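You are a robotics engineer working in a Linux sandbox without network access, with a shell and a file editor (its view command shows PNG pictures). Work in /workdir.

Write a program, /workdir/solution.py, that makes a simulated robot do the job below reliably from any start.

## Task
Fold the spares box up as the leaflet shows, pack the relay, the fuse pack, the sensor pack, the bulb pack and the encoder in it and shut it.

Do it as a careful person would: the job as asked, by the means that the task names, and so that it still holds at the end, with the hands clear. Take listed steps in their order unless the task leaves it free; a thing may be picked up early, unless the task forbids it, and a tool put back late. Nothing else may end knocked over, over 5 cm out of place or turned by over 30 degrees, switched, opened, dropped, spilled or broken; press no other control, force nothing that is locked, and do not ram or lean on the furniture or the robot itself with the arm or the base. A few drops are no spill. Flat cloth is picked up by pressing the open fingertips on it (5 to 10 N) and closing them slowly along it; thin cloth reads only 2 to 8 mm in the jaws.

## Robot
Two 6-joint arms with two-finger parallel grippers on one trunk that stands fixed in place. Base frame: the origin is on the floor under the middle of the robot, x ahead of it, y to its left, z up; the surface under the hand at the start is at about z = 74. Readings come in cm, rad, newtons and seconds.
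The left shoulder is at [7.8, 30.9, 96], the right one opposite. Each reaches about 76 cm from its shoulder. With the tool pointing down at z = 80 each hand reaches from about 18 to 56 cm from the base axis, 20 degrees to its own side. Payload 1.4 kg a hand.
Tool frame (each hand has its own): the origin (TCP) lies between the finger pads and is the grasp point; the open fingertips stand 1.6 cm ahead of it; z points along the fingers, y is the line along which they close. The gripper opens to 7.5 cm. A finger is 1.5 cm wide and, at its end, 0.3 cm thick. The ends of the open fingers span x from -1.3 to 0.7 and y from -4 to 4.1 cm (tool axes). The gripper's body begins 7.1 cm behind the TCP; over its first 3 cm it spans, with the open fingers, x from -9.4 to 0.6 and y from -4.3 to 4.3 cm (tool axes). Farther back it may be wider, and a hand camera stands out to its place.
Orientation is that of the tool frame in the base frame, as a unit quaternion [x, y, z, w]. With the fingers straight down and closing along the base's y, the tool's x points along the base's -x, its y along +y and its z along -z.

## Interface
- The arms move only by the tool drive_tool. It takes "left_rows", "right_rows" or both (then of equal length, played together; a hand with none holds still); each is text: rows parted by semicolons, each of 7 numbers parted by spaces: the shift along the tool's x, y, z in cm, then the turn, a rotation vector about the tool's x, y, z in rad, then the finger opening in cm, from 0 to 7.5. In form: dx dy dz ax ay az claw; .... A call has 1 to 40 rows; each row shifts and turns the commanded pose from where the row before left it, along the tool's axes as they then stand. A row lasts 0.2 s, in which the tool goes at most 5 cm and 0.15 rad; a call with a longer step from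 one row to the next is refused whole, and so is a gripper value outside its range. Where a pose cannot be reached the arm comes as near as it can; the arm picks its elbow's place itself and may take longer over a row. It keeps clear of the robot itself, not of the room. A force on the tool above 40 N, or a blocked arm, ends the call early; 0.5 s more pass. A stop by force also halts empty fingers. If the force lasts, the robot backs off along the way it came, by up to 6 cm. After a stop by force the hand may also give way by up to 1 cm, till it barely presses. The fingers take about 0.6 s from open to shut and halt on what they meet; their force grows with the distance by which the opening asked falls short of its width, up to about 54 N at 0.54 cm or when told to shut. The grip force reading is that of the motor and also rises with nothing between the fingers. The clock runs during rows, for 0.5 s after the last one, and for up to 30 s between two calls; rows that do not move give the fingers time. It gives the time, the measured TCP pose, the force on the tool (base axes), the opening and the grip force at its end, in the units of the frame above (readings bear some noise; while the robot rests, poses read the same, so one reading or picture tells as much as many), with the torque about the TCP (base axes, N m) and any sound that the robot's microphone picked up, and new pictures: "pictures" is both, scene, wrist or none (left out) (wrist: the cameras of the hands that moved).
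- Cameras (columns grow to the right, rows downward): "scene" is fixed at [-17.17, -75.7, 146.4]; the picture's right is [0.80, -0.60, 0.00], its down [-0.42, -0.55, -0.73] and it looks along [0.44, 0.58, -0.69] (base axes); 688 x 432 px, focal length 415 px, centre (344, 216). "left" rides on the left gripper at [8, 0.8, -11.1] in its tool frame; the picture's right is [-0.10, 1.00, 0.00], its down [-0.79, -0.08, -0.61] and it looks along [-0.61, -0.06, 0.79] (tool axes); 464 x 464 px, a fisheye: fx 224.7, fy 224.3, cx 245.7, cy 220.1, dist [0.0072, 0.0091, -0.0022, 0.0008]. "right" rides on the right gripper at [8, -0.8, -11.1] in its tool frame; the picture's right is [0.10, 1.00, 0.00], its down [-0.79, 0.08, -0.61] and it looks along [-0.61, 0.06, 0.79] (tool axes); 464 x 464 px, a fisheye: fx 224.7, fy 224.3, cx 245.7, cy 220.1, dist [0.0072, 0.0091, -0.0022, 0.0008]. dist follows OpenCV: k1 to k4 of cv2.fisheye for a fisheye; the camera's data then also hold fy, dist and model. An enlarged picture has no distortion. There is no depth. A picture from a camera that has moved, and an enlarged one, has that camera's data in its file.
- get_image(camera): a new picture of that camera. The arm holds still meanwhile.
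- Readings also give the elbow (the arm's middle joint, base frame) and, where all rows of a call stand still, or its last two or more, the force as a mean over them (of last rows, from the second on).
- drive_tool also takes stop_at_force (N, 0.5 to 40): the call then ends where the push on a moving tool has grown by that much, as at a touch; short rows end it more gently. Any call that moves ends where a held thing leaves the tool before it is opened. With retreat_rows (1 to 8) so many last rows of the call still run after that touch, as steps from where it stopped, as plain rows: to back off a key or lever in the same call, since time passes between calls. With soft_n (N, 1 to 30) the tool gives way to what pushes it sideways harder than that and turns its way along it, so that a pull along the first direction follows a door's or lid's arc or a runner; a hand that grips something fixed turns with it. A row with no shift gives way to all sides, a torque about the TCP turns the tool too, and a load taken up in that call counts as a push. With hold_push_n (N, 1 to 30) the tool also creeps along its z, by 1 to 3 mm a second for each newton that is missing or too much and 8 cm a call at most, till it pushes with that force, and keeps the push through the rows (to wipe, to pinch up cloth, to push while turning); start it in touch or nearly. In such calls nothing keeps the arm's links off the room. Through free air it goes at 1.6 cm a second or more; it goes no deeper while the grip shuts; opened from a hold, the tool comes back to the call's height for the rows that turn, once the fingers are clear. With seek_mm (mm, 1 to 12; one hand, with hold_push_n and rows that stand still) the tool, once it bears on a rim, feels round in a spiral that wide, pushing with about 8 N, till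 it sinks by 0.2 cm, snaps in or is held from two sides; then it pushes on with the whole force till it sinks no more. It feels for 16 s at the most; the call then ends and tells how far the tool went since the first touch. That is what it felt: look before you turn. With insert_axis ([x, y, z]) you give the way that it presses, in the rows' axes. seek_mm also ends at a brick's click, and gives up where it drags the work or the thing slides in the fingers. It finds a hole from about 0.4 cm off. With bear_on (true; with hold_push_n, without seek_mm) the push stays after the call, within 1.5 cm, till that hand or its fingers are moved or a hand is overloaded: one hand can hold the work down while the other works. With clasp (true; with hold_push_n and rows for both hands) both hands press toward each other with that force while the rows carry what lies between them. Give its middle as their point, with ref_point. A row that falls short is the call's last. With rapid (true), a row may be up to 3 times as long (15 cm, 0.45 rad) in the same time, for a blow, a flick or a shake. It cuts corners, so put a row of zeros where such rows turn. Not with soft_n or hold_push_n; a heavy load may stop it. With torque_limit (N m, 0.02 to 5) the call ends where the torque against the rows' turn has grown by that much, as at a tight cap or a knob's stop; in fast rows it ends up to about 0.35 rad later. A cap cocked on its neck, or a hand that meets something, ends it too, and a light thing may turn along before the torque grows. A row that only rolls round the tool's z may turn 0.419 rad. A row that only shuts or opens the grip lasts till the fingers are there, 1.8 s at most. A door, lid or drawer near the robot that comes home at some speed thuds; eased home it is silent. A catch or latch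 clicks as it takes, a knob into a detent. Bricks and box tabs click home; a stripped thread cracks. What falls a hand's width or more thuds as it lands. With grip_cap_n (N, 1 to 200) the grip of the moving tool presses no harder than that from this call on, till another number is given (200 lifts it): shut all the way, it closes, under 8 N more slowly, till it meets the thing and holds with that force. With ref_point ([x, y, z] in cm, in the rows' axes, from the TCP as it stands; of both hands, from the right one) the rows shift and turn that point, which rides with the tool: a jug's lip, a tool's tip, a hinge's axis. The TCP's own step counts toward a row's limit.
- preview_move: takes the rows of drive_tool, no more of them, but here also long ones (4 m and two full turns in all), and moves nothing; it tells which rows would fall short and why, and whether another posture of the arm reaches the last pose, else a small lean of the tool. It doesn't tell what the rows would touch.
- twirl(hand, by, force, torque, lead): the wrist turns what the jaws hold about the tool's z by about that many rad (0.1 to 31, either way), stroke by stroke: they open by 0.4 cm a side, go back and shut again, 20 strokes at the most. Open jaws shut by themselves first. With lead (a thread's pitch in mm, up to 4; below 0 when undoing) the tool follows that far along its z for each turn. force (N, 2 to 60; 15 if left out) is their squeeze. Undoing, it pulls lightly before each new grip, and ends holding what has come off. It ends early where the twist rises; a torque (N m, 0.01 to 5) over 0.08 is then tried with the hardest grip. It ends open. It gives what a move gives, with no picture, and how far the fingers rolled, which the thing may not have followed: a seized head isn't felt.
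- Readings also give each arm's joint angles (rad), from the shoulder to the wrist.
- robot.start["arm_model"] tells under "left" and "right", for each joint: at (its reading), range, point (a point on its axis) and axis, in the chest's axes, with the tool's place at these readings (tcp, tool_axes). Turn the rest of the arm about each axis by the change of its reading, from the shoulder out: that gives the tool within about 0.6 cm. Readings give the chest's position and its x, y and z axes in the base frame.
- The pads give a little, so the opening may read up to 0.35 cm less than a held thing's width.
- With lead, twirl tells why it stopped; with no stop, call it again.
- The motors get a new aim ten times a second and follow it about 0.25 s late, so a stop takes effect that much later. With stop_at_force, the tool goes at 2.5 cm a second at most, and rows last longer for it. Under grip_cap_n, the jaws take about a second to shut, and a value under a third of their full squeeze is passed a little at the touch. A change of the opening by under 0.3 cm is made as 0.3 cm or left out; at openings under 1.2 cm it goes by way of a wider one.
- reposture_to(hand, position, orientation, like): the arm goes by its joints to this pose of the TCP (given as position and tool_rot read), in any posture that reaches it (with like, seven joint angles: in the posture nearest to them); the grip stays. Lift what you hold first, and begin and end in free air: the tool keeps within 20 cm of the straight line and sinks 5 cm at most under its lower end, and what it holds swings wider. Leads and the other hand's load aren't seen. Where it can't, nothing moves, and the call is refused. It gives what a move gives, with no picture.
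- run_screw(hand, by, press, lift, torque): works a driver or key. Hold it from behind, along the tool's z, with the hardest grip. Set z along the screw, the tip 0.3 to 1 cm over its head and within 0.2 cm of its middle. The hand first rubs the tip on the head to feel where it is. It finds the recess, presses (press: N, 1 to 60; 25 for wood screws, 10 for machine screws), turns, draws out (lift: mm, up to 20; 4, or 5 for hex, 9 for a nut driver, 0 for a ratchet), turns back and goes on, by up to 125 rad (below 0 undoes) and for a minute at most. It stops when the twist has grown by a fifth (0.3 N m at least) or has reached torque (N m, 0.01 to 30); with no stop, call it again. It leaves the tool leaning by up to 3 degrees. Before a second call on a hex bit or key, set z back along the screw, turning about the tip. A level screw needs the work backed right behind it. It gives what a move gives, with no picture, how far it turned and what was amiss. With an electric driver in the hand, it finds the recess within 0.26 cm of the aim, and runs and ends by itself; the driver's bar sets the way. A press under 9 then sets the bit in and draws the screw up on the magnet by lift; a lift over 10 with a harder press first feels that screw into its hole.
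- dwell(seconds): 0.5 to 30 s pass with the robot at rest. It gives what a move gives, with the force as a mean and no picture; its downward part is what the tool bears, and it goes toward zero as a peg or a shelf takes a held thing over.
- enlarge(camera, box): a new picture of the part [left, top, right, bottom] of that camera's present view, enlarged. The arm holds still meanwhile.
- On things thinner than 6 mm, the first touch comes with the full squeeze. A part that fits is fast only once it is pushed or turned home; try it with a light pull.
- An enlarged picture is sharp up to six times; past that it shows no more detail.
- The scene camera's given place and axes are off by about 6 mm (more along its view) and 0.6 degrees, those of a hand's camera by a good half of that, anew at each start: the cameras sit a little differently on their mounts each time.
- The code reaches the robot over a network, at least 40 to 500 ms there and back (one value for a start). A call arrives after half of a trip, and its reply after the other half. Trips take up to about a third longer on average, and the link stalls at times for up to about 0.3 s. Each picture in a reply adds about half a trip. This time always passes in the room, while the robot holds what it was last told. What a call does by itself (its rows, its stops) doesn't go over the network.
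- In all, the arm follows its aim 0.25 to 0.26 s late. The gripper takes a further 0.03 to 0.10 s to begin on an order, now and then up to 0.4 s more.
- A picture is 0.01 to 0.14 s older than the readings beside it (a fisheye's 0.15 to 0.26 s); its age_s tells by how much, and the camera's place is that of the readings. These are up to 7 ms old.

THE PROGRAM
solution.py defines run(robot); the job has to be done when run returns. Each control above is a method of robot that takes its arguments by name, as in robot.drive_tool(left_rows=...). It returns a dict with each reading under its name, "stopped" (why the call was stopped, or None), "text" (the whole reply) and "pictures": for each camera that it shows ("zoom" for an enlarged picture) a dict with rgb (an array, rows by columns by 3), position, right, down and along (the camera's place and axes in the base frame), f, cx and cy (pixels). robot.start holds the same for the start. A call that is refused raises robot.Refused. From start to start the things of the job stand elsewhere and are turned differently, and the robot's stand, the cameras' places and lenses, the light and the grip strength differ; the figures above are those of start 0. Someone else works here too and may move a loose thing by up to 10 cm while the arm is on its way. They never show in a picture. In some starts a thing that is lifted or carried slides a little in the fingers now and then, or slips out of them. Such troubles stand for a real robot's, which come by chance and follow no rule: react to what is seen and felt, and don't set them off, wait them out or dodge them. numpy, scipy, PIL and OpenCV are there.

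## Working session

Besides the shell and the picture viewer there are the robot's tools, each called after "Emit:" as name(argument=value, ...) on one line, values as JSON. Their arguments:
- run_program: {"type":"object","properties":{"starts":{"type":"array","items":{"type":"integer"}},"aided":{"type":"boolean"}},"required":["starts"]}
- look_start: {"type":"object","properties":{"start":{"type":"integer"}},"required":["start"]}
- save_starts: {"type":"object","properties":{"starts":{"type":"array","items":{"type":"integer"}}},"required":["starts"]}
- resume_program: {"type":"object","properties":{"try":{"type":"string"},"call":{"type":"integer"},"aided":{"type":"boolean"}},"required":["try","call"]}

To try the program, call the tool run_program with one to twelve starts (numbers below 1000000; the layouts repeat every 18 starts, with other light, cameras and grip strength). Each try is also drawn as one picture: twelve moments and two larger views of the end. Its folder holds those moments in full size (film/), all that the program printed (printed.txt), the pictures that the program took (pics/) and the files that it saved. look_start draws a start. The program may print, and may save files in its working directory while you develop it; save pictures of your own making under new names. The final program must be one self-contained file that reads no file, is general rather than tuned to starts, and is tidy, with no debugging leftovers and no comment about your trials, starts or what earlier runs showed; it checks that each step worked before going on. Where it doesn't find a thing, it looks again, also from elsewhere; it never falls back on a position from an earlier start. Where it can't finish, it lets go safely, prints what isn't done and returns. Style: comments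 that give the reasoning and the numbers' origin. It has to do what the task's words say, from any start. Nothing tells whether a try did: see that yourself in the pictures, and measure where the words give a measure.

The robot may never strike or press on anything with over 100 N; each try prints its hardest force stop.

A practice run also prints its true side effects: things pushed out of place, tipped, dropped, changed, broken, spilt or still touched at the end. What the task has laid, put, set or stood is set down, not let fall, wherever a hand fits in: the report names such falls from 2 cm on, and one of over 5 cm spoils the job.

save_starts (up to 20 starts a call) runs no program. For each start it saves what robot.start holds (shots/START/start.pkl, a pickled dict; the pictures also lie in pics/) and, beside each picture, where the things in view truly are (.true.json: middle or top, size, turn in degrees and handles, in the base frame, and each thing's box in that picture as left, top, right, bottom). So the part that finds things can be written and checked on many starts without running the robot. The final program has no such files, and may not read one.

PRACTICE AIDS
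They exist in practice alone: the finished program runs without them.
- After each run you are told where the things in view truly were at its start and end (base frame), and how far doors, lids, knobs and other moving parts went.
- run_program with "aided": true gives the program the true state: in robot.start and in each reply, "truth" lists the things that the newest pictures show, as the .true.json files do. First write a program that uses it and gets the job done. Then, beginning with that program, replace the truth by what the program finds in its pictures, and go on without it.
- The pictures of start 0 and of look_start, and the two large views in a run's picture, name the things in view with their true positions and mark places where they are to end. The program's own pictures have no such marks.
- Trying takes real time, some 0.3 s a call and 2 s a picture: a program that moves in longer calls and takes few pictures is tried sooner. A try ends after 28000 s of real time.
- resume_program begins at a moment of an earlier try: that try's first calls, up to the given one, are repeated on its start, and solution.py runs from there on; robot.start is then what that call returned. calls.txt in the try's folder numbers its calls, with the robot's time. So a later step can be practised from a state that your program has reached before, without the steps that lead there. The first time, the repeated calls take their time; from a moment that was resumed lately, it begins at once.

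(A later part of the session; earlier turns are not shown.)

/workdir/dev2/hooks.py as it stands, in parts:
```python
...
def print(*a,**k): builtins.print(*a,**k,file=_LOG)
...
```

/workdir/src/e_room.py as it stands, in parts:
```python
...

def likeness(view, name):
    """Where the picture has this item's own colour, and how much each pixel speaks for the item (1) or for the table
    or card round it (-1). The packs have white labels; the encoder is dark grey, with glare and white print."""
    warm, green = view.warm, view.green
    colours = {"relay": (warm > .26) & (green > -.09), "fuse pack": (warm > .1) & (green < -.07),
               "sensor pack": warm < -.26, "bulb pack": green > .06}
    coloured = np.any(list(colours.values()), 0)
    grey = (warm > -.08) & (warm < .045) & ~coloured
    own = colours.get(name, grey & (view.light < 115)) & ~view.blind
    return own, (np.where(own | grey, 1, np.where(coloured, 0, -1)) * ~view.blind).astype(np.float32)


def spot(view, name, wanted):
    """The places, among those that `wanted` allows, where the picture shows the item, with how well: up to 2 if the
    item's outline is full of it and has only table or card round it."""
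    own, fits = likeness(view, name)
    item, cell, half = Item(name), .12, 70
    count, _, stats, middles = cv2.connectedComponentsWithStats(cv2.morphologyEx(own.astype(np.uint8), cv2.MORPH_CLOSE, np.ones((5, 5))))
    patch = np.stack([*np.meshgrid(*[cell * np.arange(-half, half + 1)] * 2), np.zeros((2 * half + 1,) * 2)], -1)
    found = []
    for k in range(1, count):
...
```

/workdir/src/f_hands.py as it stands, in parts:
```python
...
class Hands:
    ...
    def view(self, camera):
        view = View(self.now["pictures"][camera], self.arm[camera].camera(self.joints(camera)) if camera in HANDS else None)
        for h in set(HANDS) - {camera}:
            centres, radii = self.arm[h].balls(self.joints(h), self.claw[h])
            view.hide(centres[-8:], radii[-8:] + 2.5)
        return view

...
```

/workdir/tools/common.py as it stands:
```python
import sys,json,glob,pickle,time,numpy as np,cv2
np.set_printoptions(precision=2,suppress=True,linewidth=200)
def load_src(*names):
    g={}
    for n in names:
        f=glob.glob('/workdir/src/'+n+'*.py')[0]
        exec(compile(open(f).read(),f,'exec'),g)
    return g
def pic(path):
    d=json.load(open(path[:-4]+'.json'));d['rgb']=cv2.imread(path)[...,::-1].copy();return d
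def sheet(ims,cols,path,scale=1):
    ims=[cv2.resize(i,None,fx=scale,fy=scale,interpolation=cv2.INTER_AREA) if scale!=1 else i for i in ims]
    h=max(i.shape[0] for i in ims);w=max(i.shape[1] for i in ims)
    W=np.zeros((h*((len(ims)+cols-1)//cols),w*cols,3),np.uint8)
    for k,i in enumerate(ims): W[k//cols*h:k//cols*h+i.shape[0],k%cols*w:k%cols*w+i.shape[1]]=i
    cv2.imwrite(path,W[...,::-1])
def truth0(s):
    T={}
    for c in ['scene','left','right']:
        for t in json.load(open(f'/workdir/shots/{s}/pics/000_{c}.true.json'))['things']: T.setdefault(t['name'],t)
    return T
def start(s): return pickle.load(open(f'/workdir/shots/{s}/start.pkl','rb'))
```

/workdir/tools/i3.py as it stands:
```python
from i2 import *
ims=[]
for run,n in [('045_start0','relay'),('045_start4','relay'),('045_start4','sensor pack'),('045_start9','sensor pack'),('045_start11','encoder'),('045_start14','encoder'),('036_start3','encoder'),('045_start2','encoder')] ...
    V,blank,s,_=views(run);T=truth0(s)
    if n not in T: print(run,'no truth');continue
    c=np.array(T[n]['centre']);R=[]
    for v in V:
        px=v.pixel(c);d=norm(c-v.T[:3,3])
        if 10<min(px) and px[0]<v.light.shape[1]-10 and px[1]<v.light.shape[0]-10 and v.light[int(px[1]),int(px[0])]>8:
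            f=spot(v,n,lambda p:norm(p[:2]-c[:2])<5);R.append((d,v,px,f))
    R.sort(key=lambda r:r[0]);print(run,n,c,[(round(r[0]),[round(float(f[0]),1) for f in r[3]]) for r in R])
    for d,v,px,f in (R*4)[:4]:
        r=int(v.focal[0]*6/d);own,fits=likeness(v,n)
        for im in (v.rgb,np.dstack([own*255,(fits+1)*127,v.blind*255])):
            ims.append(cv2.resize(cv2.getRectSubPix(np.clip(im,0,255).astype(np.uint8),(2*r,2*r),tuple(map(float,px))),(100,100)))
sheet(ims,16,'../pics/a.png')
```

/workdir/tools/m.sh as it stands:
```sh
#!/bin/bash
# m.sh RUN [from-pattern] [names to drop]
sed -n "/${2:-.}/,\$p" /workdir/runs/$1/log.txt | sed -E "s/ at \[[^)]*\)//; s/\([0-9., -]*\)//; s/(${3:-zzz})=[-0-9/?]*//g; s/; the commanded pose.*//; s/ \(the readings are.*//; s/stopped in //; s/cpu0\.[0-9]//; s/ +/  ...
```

```bash
cd /workdir && for s in 9 11 14; do echo "=== $s"; tools/m.sh 045_start$s | cut -c1-230 | grep -v "goal " | head -75; done
```

```text
=== 9
CK 36 survey 86s
Fold right side right 5 1 -15 42 inset 2.08
 look[39 98s] r ok d [ 0.1 0.14 -0.05] 0.1 Lside=-1/0 
 [45] STOP row 15 (right hand): the held thing left the tool
 look[48 118s] r ok d [ 0.15 -0.13 0.07] 0.0 Rside=22/23 cpu1.6
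Fold right side right 5 1 -15 42 inset 2.47
 look[59 140s] r ok d [-0.16 0.21 -0.04] 0.1 Rside=39/37 
Fold right side right 5 1 -15 42 inset 3.04
 look[69 170s] r ok d [ 0.09 -0.12 0.02] 0.1 Rside=82/81 
Fold right side right 5 1 -15 42 inset 5.60
 look[79 198s] r ok d [-0.02 0.09 0.01] 0.0 back=1/0 Rside=84/82 Rfe=-0/-1 Rbe=-1/-1 
Fold left side right 5 -1 0 42 inset 2.08
 look[81 202s] r ok d [-0.48 -0.07 0.07] -0.1 back=1/0 Rside=82/82 Rfe=-0/-1? Rbe=-1/-1? 
 look[92 228s] r BAD d [0. 0. 0.] -0.0 back=1/0 Rside=82/82 Rfe=-0/-1? Rbe=-1/-1 Lside=0/5 
Fold left side right 5 -1 0 42 inset 2.10
 look[104 251s] r BAD d [0. 0. 0.] -0.0 back=1/0 Rside=82/82 Rfe=-0/-1? Rbe=-1/-1 Lside=5/24 
Fold left side right 5 -1 0 42 inset 2.50
 look[116 273s] r ok d [ 0.62 -0.4 -0.03] -0.7 front=3/0 top=1/-0 inner=1/-0? back=1/0 Rside=82/82 Rfe=-0/-1? Rbe=-1/-1? Lside=34/34 
Fold left side right 5 -1 0 42 inset 2.91
 look[126 303s] r ok d [-0.28 1.53 -0.05] -0.3 front=4/0 top=2/-0 inner=1/-0? back=1/-0 Rside=82/82 Rfe=-0/-1? Rbe=-1/-1? Lside=96/74 cpu1.0
Fold left side right 5 -1 0 42 inset 5.59
 look[128 306s] r ok d [ 1.2 -0.82 0.03] 0.7 front=1/0 back=1/-0 Rside=81/82 Rfe=-0/-1? Rbe=-1/-1 Lside=74/74 
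 look[137 332s] r ok d [-0.22 0.77 -0.03] -1.2 front=2/0 back=1/0 Rside=81/82 Rfe=-0/-1? Rbe=-1/-1 Lside=99/85 Lfe=-0/-8 Lbe=1/-8 cpu1.0
CK 137 sides 332s
Poke left back ear right cost 1.0 holder [0. 0. 0.15] 1.2
 [144] STOP row 18 (left hand): the arm was blocked (hand on something outside)
 holder at [ 0.62 -0.28 -0.48]
 look[146 358s] r ok d [ 0.27 -0.64 -0. ] 0.4 front=2/0 back=1/0 Rside=81/82 Rfe=-0/-1? Rbe=-1/-1 Lside=86/85 Lfe=-0/-8 Lbe=1/-8 
 look[157 383s] r ok d [0.22 0.3 0.09] -0.1 front=1/0 back=1/0 Rside=80/82 Rfe=-0/-1? Rbe=-1/-1 Lside=79/79 Lfe=-0/-8? Lbe=41/85 cpu2.0
Poke right back ear right cost 1.2 holder [ 4. -4. 0.15] 1.4
 holder at [ 4.52 -4.08 -0.5 ]
 look[165 406s] r ok d [ 0.41 0.19 -0.2 ] 0.7 Rside=82/82 Rfe=-0/-1 Rbe=-1/-1 Lside=81/79 Lfe=-0/-8? Lbe=85/85? 
 look[176 432s] r ok d [-0. -0.21 0.06] -0.1 back=1/0 Rside=79/78 Rfe=-0/-1 Rbe=78/81 Lside=81/79? Lfe=-0/-8? Lbe=84/85? cpu2.0
draw right side right 3 1 0 [32.87 -8.31] -157
 look[180 462s] r ok d [ 0.14 0.09 -0.03] -0.0 Rside=79/78 Rfe=-0/-1 Rbe=81/81 Lside=82/79 Lfe=-0/-8? Lbe=84/85 
 look[188 473s] r ok d [-0.01 -0.22 -0.02] -0.3 Rside=79/83 Rbe=81/81 Lside=82/79? Lfe=-1/-8? Lbe=85/85 
Poke left front ear left cost 1.0 holder [-4. 0. 0.15] 0.9
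 holder at [-3.29 0.15 -0.39]
 look[194 488s] l ok d [-0.05 -0.38 0.02] 0.2 Rside=79/83 Rbe=81/81 Lside=81/79 Lfe=-1/-8 Lbe=85/85 
 look[204 513s] l ok d [-0.16 0.2 -0.01] -0.1 Rside=79/82 Rbe=81/81 Lside=81/78 Lfe=82/82 Lbe=85/85 cpu2.1
draw left side right 3 -1 0 [37.09 -2.16] 154
 look[208 541s] r ok d [-0.12 -0.02 0.01] -0.0 back=1/0 Rside=79/82 Rbe=81/81 Lside=79/78 Lfe=82/82 Lbe=85/85 
 look[216 552s] r ok d [-0.14 -0.25 0. ] 0.0 Rside=79/82? Rbe=80/81 Lside=83/86 Lfe=82/82 Lbe=85/85 
Poke right front ear left cost 1.3 holder [0. 4. 0.15] 1.4
 holder at [ 0.47 4.79 -0.51]
 look[222 567s] l ok d [ 0.27 0.1 -0.06] -0.1 Rside=80/82 Rbe=80/81 Lside=84/86 Lfe=82/82 Lbe=85/85 
 look[232 593s] l ok d [ 0.07 -0.03 -0.03] -0.1 Rside=84/78 Rfe=29/84 Rbe=80/81 Lside=85/86 Lfe=82/82? Lbe=85/85 cpu1.9
CK 233 ears 597s
Lift front left cost 0.0 holder [0. 1. 0.15] 0.6
 holder at [ 0.44 2. -0.48]
 look[238 606s] l ok d [ 0.02 -0.17 0.02] 0.4 Rside=79/78 Rfe=83/84 Rbe=80/81 Lside=85/86 Lfe=82/82? Lbe=85/85 
 lifted: in [-3.32 0.77 7.37] out [4.03 0.89 5.81] tilt -12.0 op 7.51 g0 F [ 1 0 -2] T[242 614s] Rfe=84 Rbe=81 Lbe=85 Rside=78 Lside=86
 look[245 621s] l ok d [ 0.14 -0.02 0.05] 0.1 Rside=79/78 Rfe=83/84 Rbe=80/81 Lside=85/86 Lfe=82/82? Lbe=85/85 cpu1.5
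Lift front left cost 0.0 holder [0. 1. 0.15] 0.6
 holder at [ 0.35 1.85 -0.58]
 look[251 633s] l ok d [-0.1 0.22 -0.03] -0.2 Rside=79/78 Rfe=83/84 Rbe=80/81 Lside=85/86 Lfe=82/82? Lbe=85/85 
 lifted: in [-3.85 0.94 7.09] out [3.51 0.9 5.58] tilt -11.6 op 7.51 g0 F [-3 2 -2] T[254 640s] Rfe=84 front=1 top=-1 Rbe=81 Rside=78 Lbe=85 Lside=86 Lfe=82
 look[257 647s] l ok d [ 0.13 -0.24 0.01] 0.2 Rside=79/78 Rfe=83/84 Rbe=80/81 Lside=86/86 Lfe=81/82? Lbe=85/85 cpu1.3
CK 258 lifted 651s
 look[261 657s] r ok d [-0.35 0.02 0.03] 0.0 front=1/1 Rside=79/78? Rfe=83/84 Rbe=79/81 Lside=87/86 Lfe=81/82 Lbe=84/85 
 look[265 663s] r ok d [-0.48 0.06 0.01] -0.8 front=2/1 Rside=79/78 Rfe=82/84? Rbe=79/81 Lside=90/86 Lfe=81/82 Lbe=84/85 
 look[267 666s] r ok d [ 0.24 0.19 -0.09] 0.1 front=1/1 Rside=79/78 Rfe=82/84 Rbe=79/81 Lside=87/86? Lfe=82/82 Lbe=85/85 
 look[271 672s] r ok d [0.67 0.06 0.05] -0.2 front=1/1 Rside=84/83 Rfe=82/84 Rbe=79/81 Lside=86/86 Lfe=82/82 Lbe=84/85 
CK 271 straight 672s
Roll front left cost 1.3 holder [-8.65 3. 0. ] 0.8
 look[277 685s] l ok d [-0.16 0.06 -0.08] -0.8 Rside=83/83? Rfe=82/84? Rbe=79/81? Lside=88/90 Lfe=82/82 Lbe=85/85 
 [281] STOP row 4 (left hand): the force on the tool passed its limit at 40 N
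 up: in [10.98 -0.56 0.54] out [10.98 -0.56 0.54] tilt -34.5 op 0.00 g0 F [3 0 0]
 squeeze -8 1.6 0 200: in [-2.34 -0.76 1.46] out [-2.34 -0.76 1.46] tilt -11.2 op 0.00 g37 F [ 1 -1 1] T[291 706s] Lside=90 Lbe=85 Lfe=82 Rfe=84 Rside=83
 squeeze -6 0.8 18 10: in [-2.17 0.3 0.16] out [-2.17 0.3 0.16] tilt -9.8 op 0.00 g38 F [-2 2 18] T[292 708s] Lside=90 Lbe=85 Rfe=84 Lfe=82 Rside=83
 squeeze -6 0.8 14 40: in [-2.21 0.31 0.17] out [-2.21 0.31 0.17] tilt -10.0 op 0.00 g38 F [-2 2 15] T[293 710s] Lside=90 Lbe=85 Rfe=84 Lfe=82 Rside=83
 squeeze 10 0.8 14 40: in [-2.36 0.27 0.21] out [-2.36 0.27 0.21] tilt 5.1 op 0.00 g38 F [-4 4 16] T[294 711s] Lside=90 Lbe=85 Rfe=84 Lfe=82 Rside=83
 squeeze 0 0.8 0 30: in [-2.21 0.08 0.42] out [-2.21 0.08 0.42] tilt -2.3 op 0.00 g38 F [ 4 -2 4] T[295 713s] Lside=90 Lbe=85 Rfe=84 Lfe=82 Rside=83
 [297] STOP row 3 (right hand): the force on the tool passed its limit at 40 N
 free: in [-4.99 3.37 4.23] out [0.02 3.11 4.22] tilt -0.5 op 5.02 g0 F [ 1 -1 -1] T[299 719s] Lside=88 Lbe=85 Rfe=84 Lfe=82 Rside=83
=== 11
CK 36 survey 82s
Fold right side right 5 -1 0 35 inset 2.08
 look[39 92s] r ok d [ 0.1 -0.07 0.02] 0.0 
 look[49 115s] r ok d [0.06 0.02 0.01] -0.1 Rside=23/23 cpu1.1
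Fold right side right 5 -1 0 35 inset 2.47
 look[61 137s] r ok d [-0.48 -0.07 0. ] 0.2 Rside=35/35 
Fold right side right 5 -1 0 35 inset 2.93
 look[71 165s] r ok d [ 0.02 0.03 -0.01] 0.1 Rside=75/74 
Fold right side right 5 -1 0 28 inset 5.57
 look[81 193s] r ok d [-0.25 -0.01 -0. ] 0.1 Rside=80/79 
Fold right side right 5 -1 0 28 inset 5.60
 look[91 220s] r ok d [-0.35 -0.04 0.01] -0.2 Rside=81/80 Rfe=0/-1 Rbe=-1/-1 Lside=1/0 Lbe=1/0? 
Fold right side right 5 -1 0 28 inset 5.60
 look[101 248s] r ok d [-0.19 -0.01 -0.02] 0.0 Rside=84/83 Rfe=0/-1 Rbe=-1/-1 Lside=1/0 Lbe=1/0? 
Fold left side right 0 1 0 42 inset 2.08
 look[103 252s] r ok d [ 0.02 -0.02 -0. ] -0.0 back=1/0 Rside=83/83? Rfe=0/-1? Rbe=-1/-1? Lside=1/0 Lbe=1/0 
 [109] STOP row 16 (right hand): the arm was blocked (hand on something outside)
 look[112 273s] r ok d [1.16 0.37 0. ] 1.0 back=2/-0 Rside=83/82? Rfe=0/-1? Rbe=-1/-1? Lside=28/25 Lbe=1/0 
Fold left side right 5 1 0 42 inset 2.52
 look[115 277s] r ok d [ 0.11 0.08 -0. ] 0.2 back=1/-0 lid=-1/0 Rside=83/82 Rfe=0/-1? Rbe=-1/-1? Lside=25/25 Lbe=1/0 
 look[126 297s] r ok d [ 0.42 -0.01 0.02] -0.1 back=1/0 lid=-1/-0 Rside=83/82 Rfe=0/-1? Rbe=-1/-1? Lside=45/44 Lbe=1/0 
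Fold left side right 5 1 0 42 inset 3.40
 [132] STOP row 28 (right hand): the arm was blocked
 look[135 315s] r BAD d [0. 0. 0.] 0.0 back=1/0 lid=-1/-0 Rside=83/82 Rfe=0/-1? Rbe=-1/-1 Lside=44/70 Lbe=1/-1 
Fold left side right 5 1 0 42 inset 5.22
 look[144 344s] r ok d [ 3.15 -0.05 -0.02] -1.5 back=1/0 lid=-1/-0 Rside=83/82 Rfe=0/-1? Rbe=-1/-1? Lside=71/70 cpu1.5
Fold left side right 5 1 0 42 inset 5.22
 [150] STOP row 22 (right hand): the arm was blocked
 look[153 362s] r BAD d [0. 0. 0.] 0.0 back=1/-0 lid=-1/0 Rside=83/82 Rfe=0/-1? Rbe=-1/-1 Lside=70/75 Lfe=0/-2 Lbe=1/-2 cpu1.5
Fold left side right 5 1 0 42 inset 5.60
 look[163 392s] r ok d [ 2. 0.24 -0. ] -0.5 lid=-2/-0 Rside=83/82 Rfe=0/-1? Rbe=-1/-1 Lside=78/75 Lfe=0/-2 Lbe=1/-2 cpu1.1
CK 163 sides 392s
draw left side right 3 1 0 [ 34.16 -15.33] -178
 look[174 420s] r ok d [-0.01 -0.3 0. ] 0.1 back=1/-0 lid=-1/0 Rside=83/82 Rfe=0/-1? Rbe=-1/-1? Lside=76/75 Lfe=0/-2 Lbe=0/-2 
Poke left back ear right cost 0.5 holder [ 0. -4. 0.15] 1.7
 holder at [ 0.71 -4.7 -0.7 ]
 look[181 439s] r ok d [-0.04 0.3 -0. ] -0.1 back=1/0 lid=-1/0? Rside=83/82 Rbe=-1/-1? Lside=76/75 Lfe=-1/-2 Lbe=-1/-2 
 look[192 468s] r ok d [ 0.02 -0.36 -0.01] 0.0 back=1/0 Rside=83/82 Rbe=-1/-1? Lside=61/60 Lfe=-2/-2? Lbe=81/82 cpu1.5
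draw right side right -3 1 0 [ 39.95 -14.9 ] -154
 look[196 493s] r ok d [0.22 0.24 0.01] -0.7 back=1/-0 Rside=83/82 Lside=60/60 Lfe=-2/-2? Lbe=82/82 
 look[205 503s] r ok d [ 0.14 -0.12 -0.04] 0.1 back=1/-0 Rside=84/83 Lside=60/60 Lfe=-2/-2? Lbe=82/82 
Poke right back ear right cost 0.8 holder [0. 0. 0.15] 1.6
 [211] STOP row 17 (left hand): the arm was blocked
 holder at [ 0.41 -0.91 -0.8 ]
 look[213 528s] r ok d [-0.34 0.02 -0. ] 0.3 back=1/0 lid=-1/0? Rside=83/83 Lside=60/58 Lfe=-2/-2? Lbe=82/82 
 look[224 553s] r ok d [0.19 0.02 0.07] -0.2 back=1/0 lid=-1/-0? Rside=79/77 Rbe=85/86 Lside=59/58 Lfe=-2/-2? Lbe=82/82 cpu1.4
draw right side right 3 -1 0 [ 35.84 -15.02] -138
 look[230 571s] r ok d [ 0.03 -0.22 -0.06] 0.3 back=1/-0 lid=-1/0 Rside=78/77 Rbe=86/86 Lside=59/58? Lfe=-2/-2? Lbe=82/82 
 look[238 581s] r ok d [ 0.24 0.02 -0.02] 0.7 back=1/-0 lid=-1/0 Rside=79/83 Rbe=86/86 Lside=59/58? Lfe=-2/-2? Lbe=82/82 
Poke left front ear left cost 1.0 holder [0. 0. 0.15] 1.0
 holder at [ 0.56 0.14 -0.07]
 look[244 593s] l ok d [-0.21 -0.35 -0.01] -0.3 front=1/0 lid=-2/0? Rside=79/83 Rbe=86/86 Lside=61/59 Lfe=-2/-2 Lbe=82/82 
 look[256 620s] l BAD d [0. 0. 0.] -0.0 front=1/-0 lid=-2/0? Rside=79/83 Rbe=86/86 Lside=61/38 Lfe=-2/-3 Lbe=82/82 cpu1.9
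Poke left front ear left cost 1.0 holder [0. 0. 0.15] 1.0
 holder at [ 0.41 -0.06 -0.06]
 look[262 632s] l ok d [-0.25 -0.47 -0.01] 0.1 front=2/-0 lid=-2/0? Rside=79/83 Rbe=86/86 Lside=40/39 Lfe=-3/-3 Lbe=83/82 
 look[275 660s] l ok d [-0.23 0.46 0. ] 0.4 front=2/0 lid=-2/0? Rside=79/83 Rbe=86/86 Lside=44/38 Lfe=-6/-3 Lbe=83/82? cpu1.9
draw right side right 3 -1 0 [ 41.74 -14.44] -177
 look[279 677s] r ok d [ 0.09 0.14 -0.06] -1.3 front=2/0 back=1/-0 lid=-1/0 Rside=82/83 Rbe=86/86 Lside=38/38? Lfe=-3/-3? Lbe=83/82 
 look[288 689s] r ok d [0.14 0.09 0.05] 0.0 front=2/0 lid=-1/0 Rside=84/83 Rbe=86/86 Lside=38/38? Lfe=-3/-3? Lbe=83/82 
Poke right front ear left cost 1.2 holder [4. 0. 0.15] 1.2
 holder at [ 3.71 0.11 -0.28]
 look[293 703s] l ok d [-0.03 -0.19 -0.18] -0.4 front=1/0 lid=-1/0? Rside=83/83 Rbe=86/86 Lside=36/39 Lfe=-3/-3? Lbe=83/82 
 look[305 731s] l ok d [0.11 0.35 0.01] 0.1 lid=-1/0? Rside=83/80 Rfe=25/79 Rbe=86/86 Lside=35/39 Lfe=-3/-2 Lbe=83/82 cpu2.3
CK 306 ears 735s
Lift front left cost 0.0 holder [0. 1. 0.15] 0.0
 holder at [0.17 1.13 0.13]
 look[312 747s] l ok d [-0.4 -0.3 0.03] 0.7 lid=-1/0? Rside=81/80 Rfe=79/79 Rbe=86/86 Lside=34/39 Lfe=-4/-3? Lbe=83/82 
 lifted: in [-3.79 -0.48 8.69] out [ 3.53 -0.5 7.02] tilt -12.9 op 7.50 g0 F [-12 10 -1] T[315 753s] Rfe=79 Rside=80 Rbe=86 Lside=39 Lbe=82
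 look[318 760s] l ok d [0.04 0.07 0.03] -0.2 front=-1/0 top=2/-0 Rside=81/80 Rfe=79/79 Rbe=86/86 Lside=34/39 Lfe=-4/-3? Lbe=83/82 cpu1.1
Lift front left cost 0.0 holder [0. 1. 0.15] 0.0
 holder at [0.2 1.23 0.02]
 look[324 772s] l ok d [ 0.32 0.18 -0.04] -0.3 Rside=81/80 Rfe=79/79 Rbe=86/86 Lside=33/39 Lfe=-4/-3? Lbe=83/82 
 lifted: in [-3.94 -0.21 9.16] out [ 3.37 -0.39 7.49] tilt -12.9 op 7.50 g0 F [-4 3 0] T[328 779s] Rfe=79 Rside=80 Rbe=86 Lside=39 Lbe=82
 look[331 786s] l ok d [-0.29 -0.32 0.03] 0.4 front=-2/0 top=4/0 Rside=81/80 Rfe=79/79 Rbe=86/86 Rwing=-1/0? Lside=32/39 Lfe=-4/-3? Lbe=83/82 cpu1.2
=== 14
CK 36 survey 84s
Fold left side right -5 -1 -15 42 inset 2.08
 look[39 99s] r ok d [-0.03 -0.01 0.03] 0.2 
 [46] STOP row 15 (right hand): the held thing left the tool
 look[49 122s] r ok d [ 0.96 0.33 -0.02] 1.8 Lside=25/25 cpu1.3
Fold left side right -5 -1 -15 42 inset 2.52
 look[62 145s] r ok d [ 0.53 0.2 -0.01] 0.8 Lside=38/38 
Fold left side right -5 -1 -15 35 inset 3.10
 look[72 173s] r ok d [ 0.12 0.07 -0. ] 0.2 Lside=71/71 
Fold left side right -5 -1 -15 28 inset 5.33
 look[82 200s] r ok d [ 0.24 -0.04 -0.01] 0.4 Lside=83/83 Lfe=0/-1 Lbe=0/-1 
CK 82 sides 200s
Poke left back ear right cost 0.5 holder [-4. -4. 0.15] 1.7
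 [89] STOP row 18 (left hand): the arm was blocked (hand on something outside)
 [90] STOP row 15 (left hand): the arm was blocked (hand on something outside)
 holder at [-3.54 -4.57 -0.63]
 look[92 231s] r ok d [-0.28 0.01 0. ] -0.1 Lside=81/77 Lfe=0/-1 Lbe=-1/-1 
 look[103 259s] r ok d [ 0.25 -0.03 0.01] 0.6 Lside=75/73 Lfe=0/-1 Lbe=88/88 cpu1.2
draw left side right 3 1 0 [ 39.57 -27.07] -167
 look[109 284s] r ok d [ 0.06 -0.25 -0.01] 0.1 Lside=74/73 Lfe=-0/-1 Lbe=88/88 
 look[117 295s] r ok d [ 0.46 0.44 -0.04] 1.1 Rside=-2/-0? Lside=76/83 Lbe=88/88 
Poke right back ear right cost 0.7 holder [0. 0. 0.15] 1.5
 [122] STOP row 25 (left hand): the arm was blocked
 [123] STOP row 20 (left hand): the arm was blocked
 [124] STOP row 18 (left hand): the arm was blocked
ke, name, hand=HANDS, facing=range, share=[1, .66, .33, 0]),
 lambda: self.pins(corner / 3, [(x, y, .15) for x in for y in (-4, 0, 4)]))
 self.bear(holder.hand, self.box.base @ raised(holder.poses[1], -.2), holder.point, holder.force, 2.5 * high * self.box.base[:3, 1])
 raise Failed("the %s hand can't bear on the card" % h)
<run_path>.Failed: the left hand can't bear on the card
```

```bash
cd /workdir/tools && timeout 500 python3 i3.py
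```

```text
045_start0 relay [21.5 12.7 75.1] [(29, [1.2]), (29, [1.3]), (30, [1.1]), (31, []), (31, [1.2]), (40, [1.2]), (41, [1.2]), (41, []), (41, [1.1]), (48, []), (56, []), (60, []), (60, []), (64, []), (120, [])]
045_start4 relay [28.7 -5.5 75.1] [(21, [1.4]), (23, [1.4]), (25, [1.2]), (26, []), (27, []), (28, []), (31, []), (31, []), (34, []), (38, []), (39, []), (41, []), (49, []), (55, []), (57, []), (110, [])]
045_start4 sensor pack [51.6 -0.4 75.1] [(30, [1.2]), (34, []), (35, []), (36, []), (36, []), (37, []), (38, []), (39, []), (40, []), (47, [1.0]), (48, []), (50, []), (59, []), (59, []), (61, []), (123, [1.2])]
045_start9 sensor pack [52.5 16.9 75.1] [(25, [1.3]), (30, [1.2]), (35, []), (38, []), (39, [1.3]), (42, [1.2]), (45, [1.2]), (47, [1.2]), (47, [1.2]), (48, [1.2]), (50, []), (60, [1.1]), (62, []), (64, []), (67, [1.0]), (110, [1.2])]
045_start11 encoder [59.1 11.5 75.2] [(31, [1.3]), (34, []), (38, []), (44, []), (44, []), (45, []), (47, []), (48, []), (52, []), (54, []), (54, []), (58, []), (63, []), (63, []), (73, []), (116, [])]
045_start14 encoder [ 56.5 -11.5  75.2] [(36, []), (40, [1.2]), (41, []), (47, []), (47, []), (47, [1.2]), (48, []), (49, []), (49, []), (53, []), (54, []), (55, []), (56, []), (59, []), (188, [])]
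036_start3 encoder [67.1 23.1 75.2] [(45, []), (50, []), (54, []), (55, []), (56, []), (60, []), (60, [1.2]), (62, [1.1]), (65, []), (66, []), (67, []), (68, []), (70, []), (75, []), (129, [1.1])]
045_start2 encoder [74.9 15.  75.2] [(40, []), (51, []), (53, []), (55, []), (56, []), (59, []), (60, []), (60, []), (61, []), (61, []), (63, []), (63, []), (67, []), (67, []), (67, []), (69, []), (123, [])]
```

View /workdir/pics/a.png

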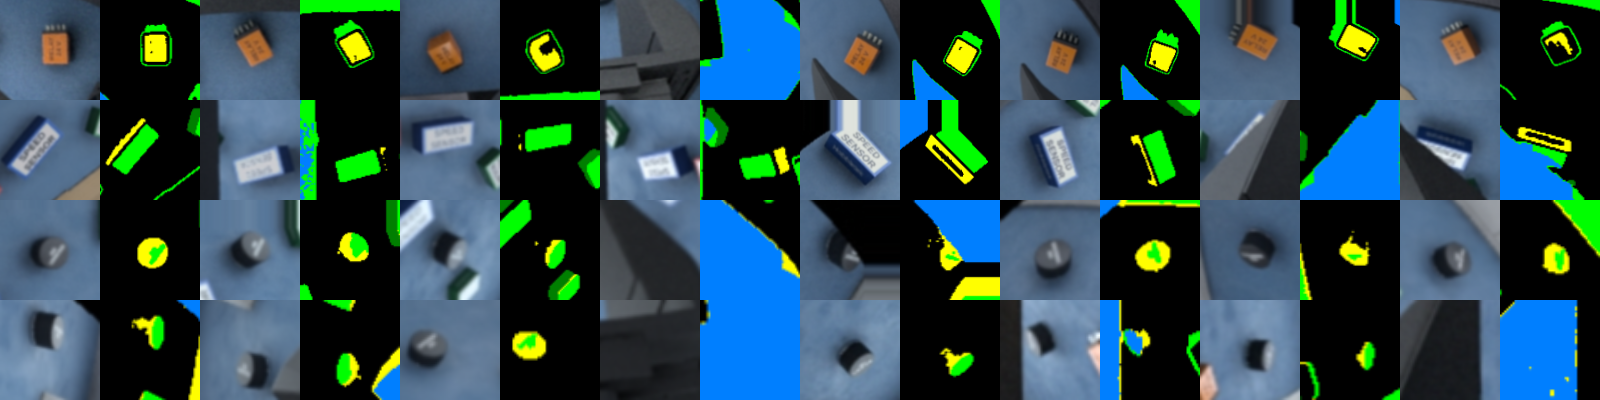

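```bash
cd /workdir && python3 - <<'E'
s=open('src/e_room.py').read()
a=s.index('def likeness');b=s.index('def spot')
s=s[:a]+'''def likeness(view, name):
    """Where the picture has this item's own colour, and how much each pixel speaks for the item (1) or for the table
    or card round it (-1). The packs have white labels; the encoder is dark grey, with glare and white print."""
    warm, green = view.warm, view.green
    colours = {"relay": (warm > .2) & (green > -.09), "fuse pack": (warm > .1) & (green < -.07),
               "sensor pack": warm < -.26, "bulb pack": green > .06}
    coloured = np.any(list(colours.values()), 0)
    # Shadows leave over half of the light round them. Where two colours meet, a thin band may look like table or card.
    level = view.light / (cv2.medianBlur(np.clip(view.light, 1, 255).astype(np.uint8), 61))
    ground = sum(cv2.morphologyEx(np.uint8(mask & ~coloured & (level > .55)), cv2.MORPH_OPEN, np.ones((4, 4)))
                 for mask in (warm < -.08, warm > .045)) > 0
    own = colours.get(name, ~ground & ~coloured) & ~view.blind
    return own, (np.where(ground, -1, own | ~coloured) * ~view.blind).astype(np.float32)


'''+s[b:]
open('src/e_room.py','w').write(s)
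E
cd tools && timeout 500 python3 i3.py
```

```text
045_start0 relay [21.5 12.7 75.1] [(29, [1.3]), (29, [1.5]), (30, [1.7]), (31, []), (31, [1.7]), (40, [1.5]), (41, [1.2]), (41, []), (41, [1.5]), (48, [1.3]), (56, [1.3]), (60, [1.4]), (60, []), (64, []), (120, [])]
045_start4 relay [28.7 -5.5 75.1] [(21, [1.5]), (23, [1.7]), (25, [1.4]), (26, [1.5]), (27, [1.5]), (28, [1.7]), (31, []), (31, [1.5]), (34, [1.4]), (38, []), (39, []), (41, []), (49, []), (55, [1.4]), (57, []), (110, [])]
045_start4 sensor pack [51.6 -0.4 75.1] [(30, [1.6]), (34, []), (35, []), (36, []), (36, []), (37, []), (38, []), (39, []), (40, []), (47, [1.5]), (48, []), (50, []), (59, []), (59, [1.0]), (61, []), (123, [1.7])]
045_start9 sensor pack [52.5 16.9 75.1] [(25, [1.5]), (30, [1.7]), (35, []), (38, [1.1]), (39, [1.6]), (42, [1.8]), (45, [1.7]), (47, [1.7]), (47, [1.6]), (48, [1.7]), (50, []), (60, [1.3]), (62, []), (64, []), (67, [1.0]), (110, [1.3])]
045_start11 encoder [59.1 11.5 75.2] [(31, [1.7]), (34, [1.7]), (38, [1.7]), (44, []), (44, [1.5]), (45, []), (47, [1.7]), (48, [1.4]), (52, [1.5]), (54, [1.4]), (54, []), (58, []), (63, []), (63, [1.3]), (73, []), (116, [1.4])]
045_start14 encoder [ 56.5 -11.5  75.2] [(36, [1.0]), (40, [1.6]), (41, [1.5]), (47, [1.6]), (47, []), (47, [1.7]), (48, []), (49, []), (49, [1.5]), (53, [1.3]), (54, []), (55, [1.5]), (56, []), (59, [1.4]), (188, [])]
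036_start3 encoder [67.1 23.1 75.2] [(45, []), (50, [1.7]), (54, [1.6]), (55, []), (56, []), (60, []), (60, [1.6]), (62, [1.5]), (65, [1.7]), (66, [1.4]), (67, []), (68, [1.3]), (70, [1.4]), (75, [1.3]), (129, [1.4])]
045_start2 encoder [74.9 15.  75.2] [(40, [1.8]), (51, []), (53, [1.7]), (55, []), (56, [1.5]), (59, [1.4]), (60, []), (60, [1.6]), (61, []), (61, [1.6]), (63, [1.4]), (63, [1.3]), (67, []), (67, [1.5]), (67, [1.1]), (69, [1.4]), (123, [1.4])]
```

View /workdir/pics/a.png

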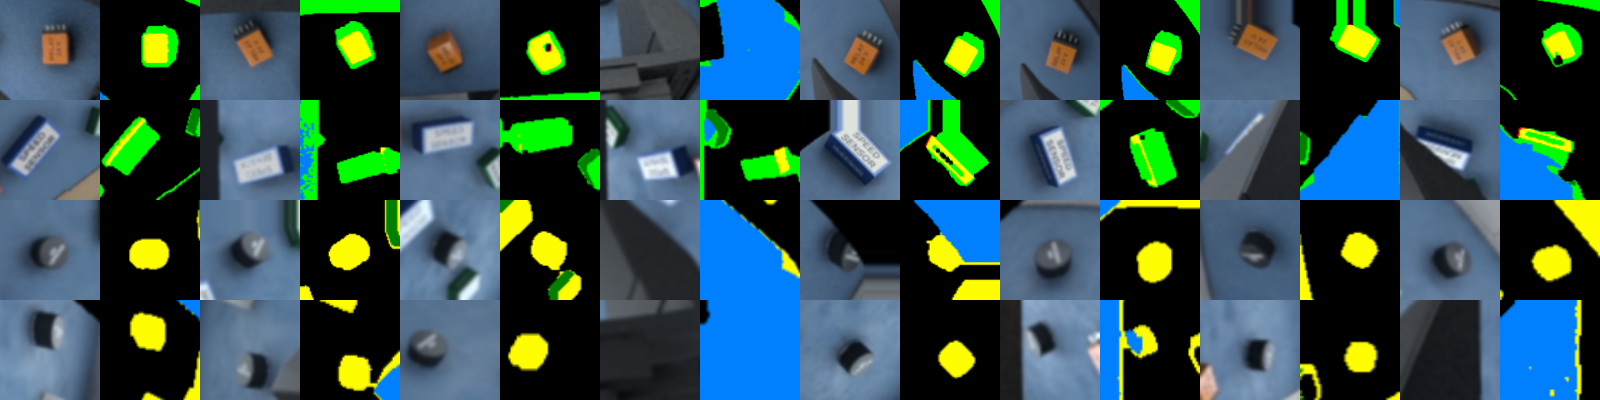

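```bash
cd /workdir && python3 - <<'E'
s=open('src/e_room.py').read()
s=s.replace("(level > .55)","(level > .48)").replace("Shadows leave over half","Shadows leave some half")
s=s.replace("own | ~coloured) *","own | ~coloured & (name != \"relay\")) *")
open('src/e_room.py','w').write(s)
E
cd tools && timeout 550 python3 i2.py
```

```text
045_start0 | rel 0.7 3 | fus 0.8 4 | sen 0.9 3 | bul 0.7 3 | enc 0.7 -33 2.5s
045_start1 | rel 0.7 3 | fus 0.5 -1 | sen 0.3 4 | bul 0.6 3 | enc 0.4 63 2.6s
045_start2 | rel 1.0 1 | fus 0.7 0 | sen 0.6 -6 | bul 1.1 0 | enc 1.4 -58 2.7s
045_start4 | rel 1.8 3 | fus 1.6 2 | sen 1.4 5 | bul 1.0 0 | enc 1.6 -20 2.5s
045_start6 | rel 0.3 -4 | fus 0.3 -3 | sen 0.2 -4 | bul 0.2 -3 | enc 0.5 2 2.5s
045_start9 | rel 1.0 -3 | fus 0.8 -3 | sen 0.8 -2 | bul 0.6 -4 | enc 1.0 -25 2.6s
045_start11 | rel 0.1 -1 | fus 0.2 4 | sen 0.2 0 | bul 0.5 -2 | enc 0.3 -6 2.4s
045_start14 | rel 0.4 3 | fus 0.4 -1 | sen 0.3 2 | bul 0.3 1 | enc 0.8 -10 2.3s
036_start3 | rel 1.0 0 | fus 1.1 5 | sen 0.6 -2 | bul 1.3 1 | enc 1.5 4 2.7s
036_start5 | rel 0.5 -2 | fus 0.3 -1 | sen 0.5 -8 | bul 0.2 0 | enc 0.1 -41 3.1s
036_start8 | rel 0.2 0 | fus 0.5 4 | sen 0.5 5 | bul 0.9 -2 | enc 0.3 -11 2.6s
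036_start17 | rel 0.2 0 | fus 0.4 -2 | sen 0.1 2 | bul 0.2 0 | enc 0.3 -4 2.3s
```

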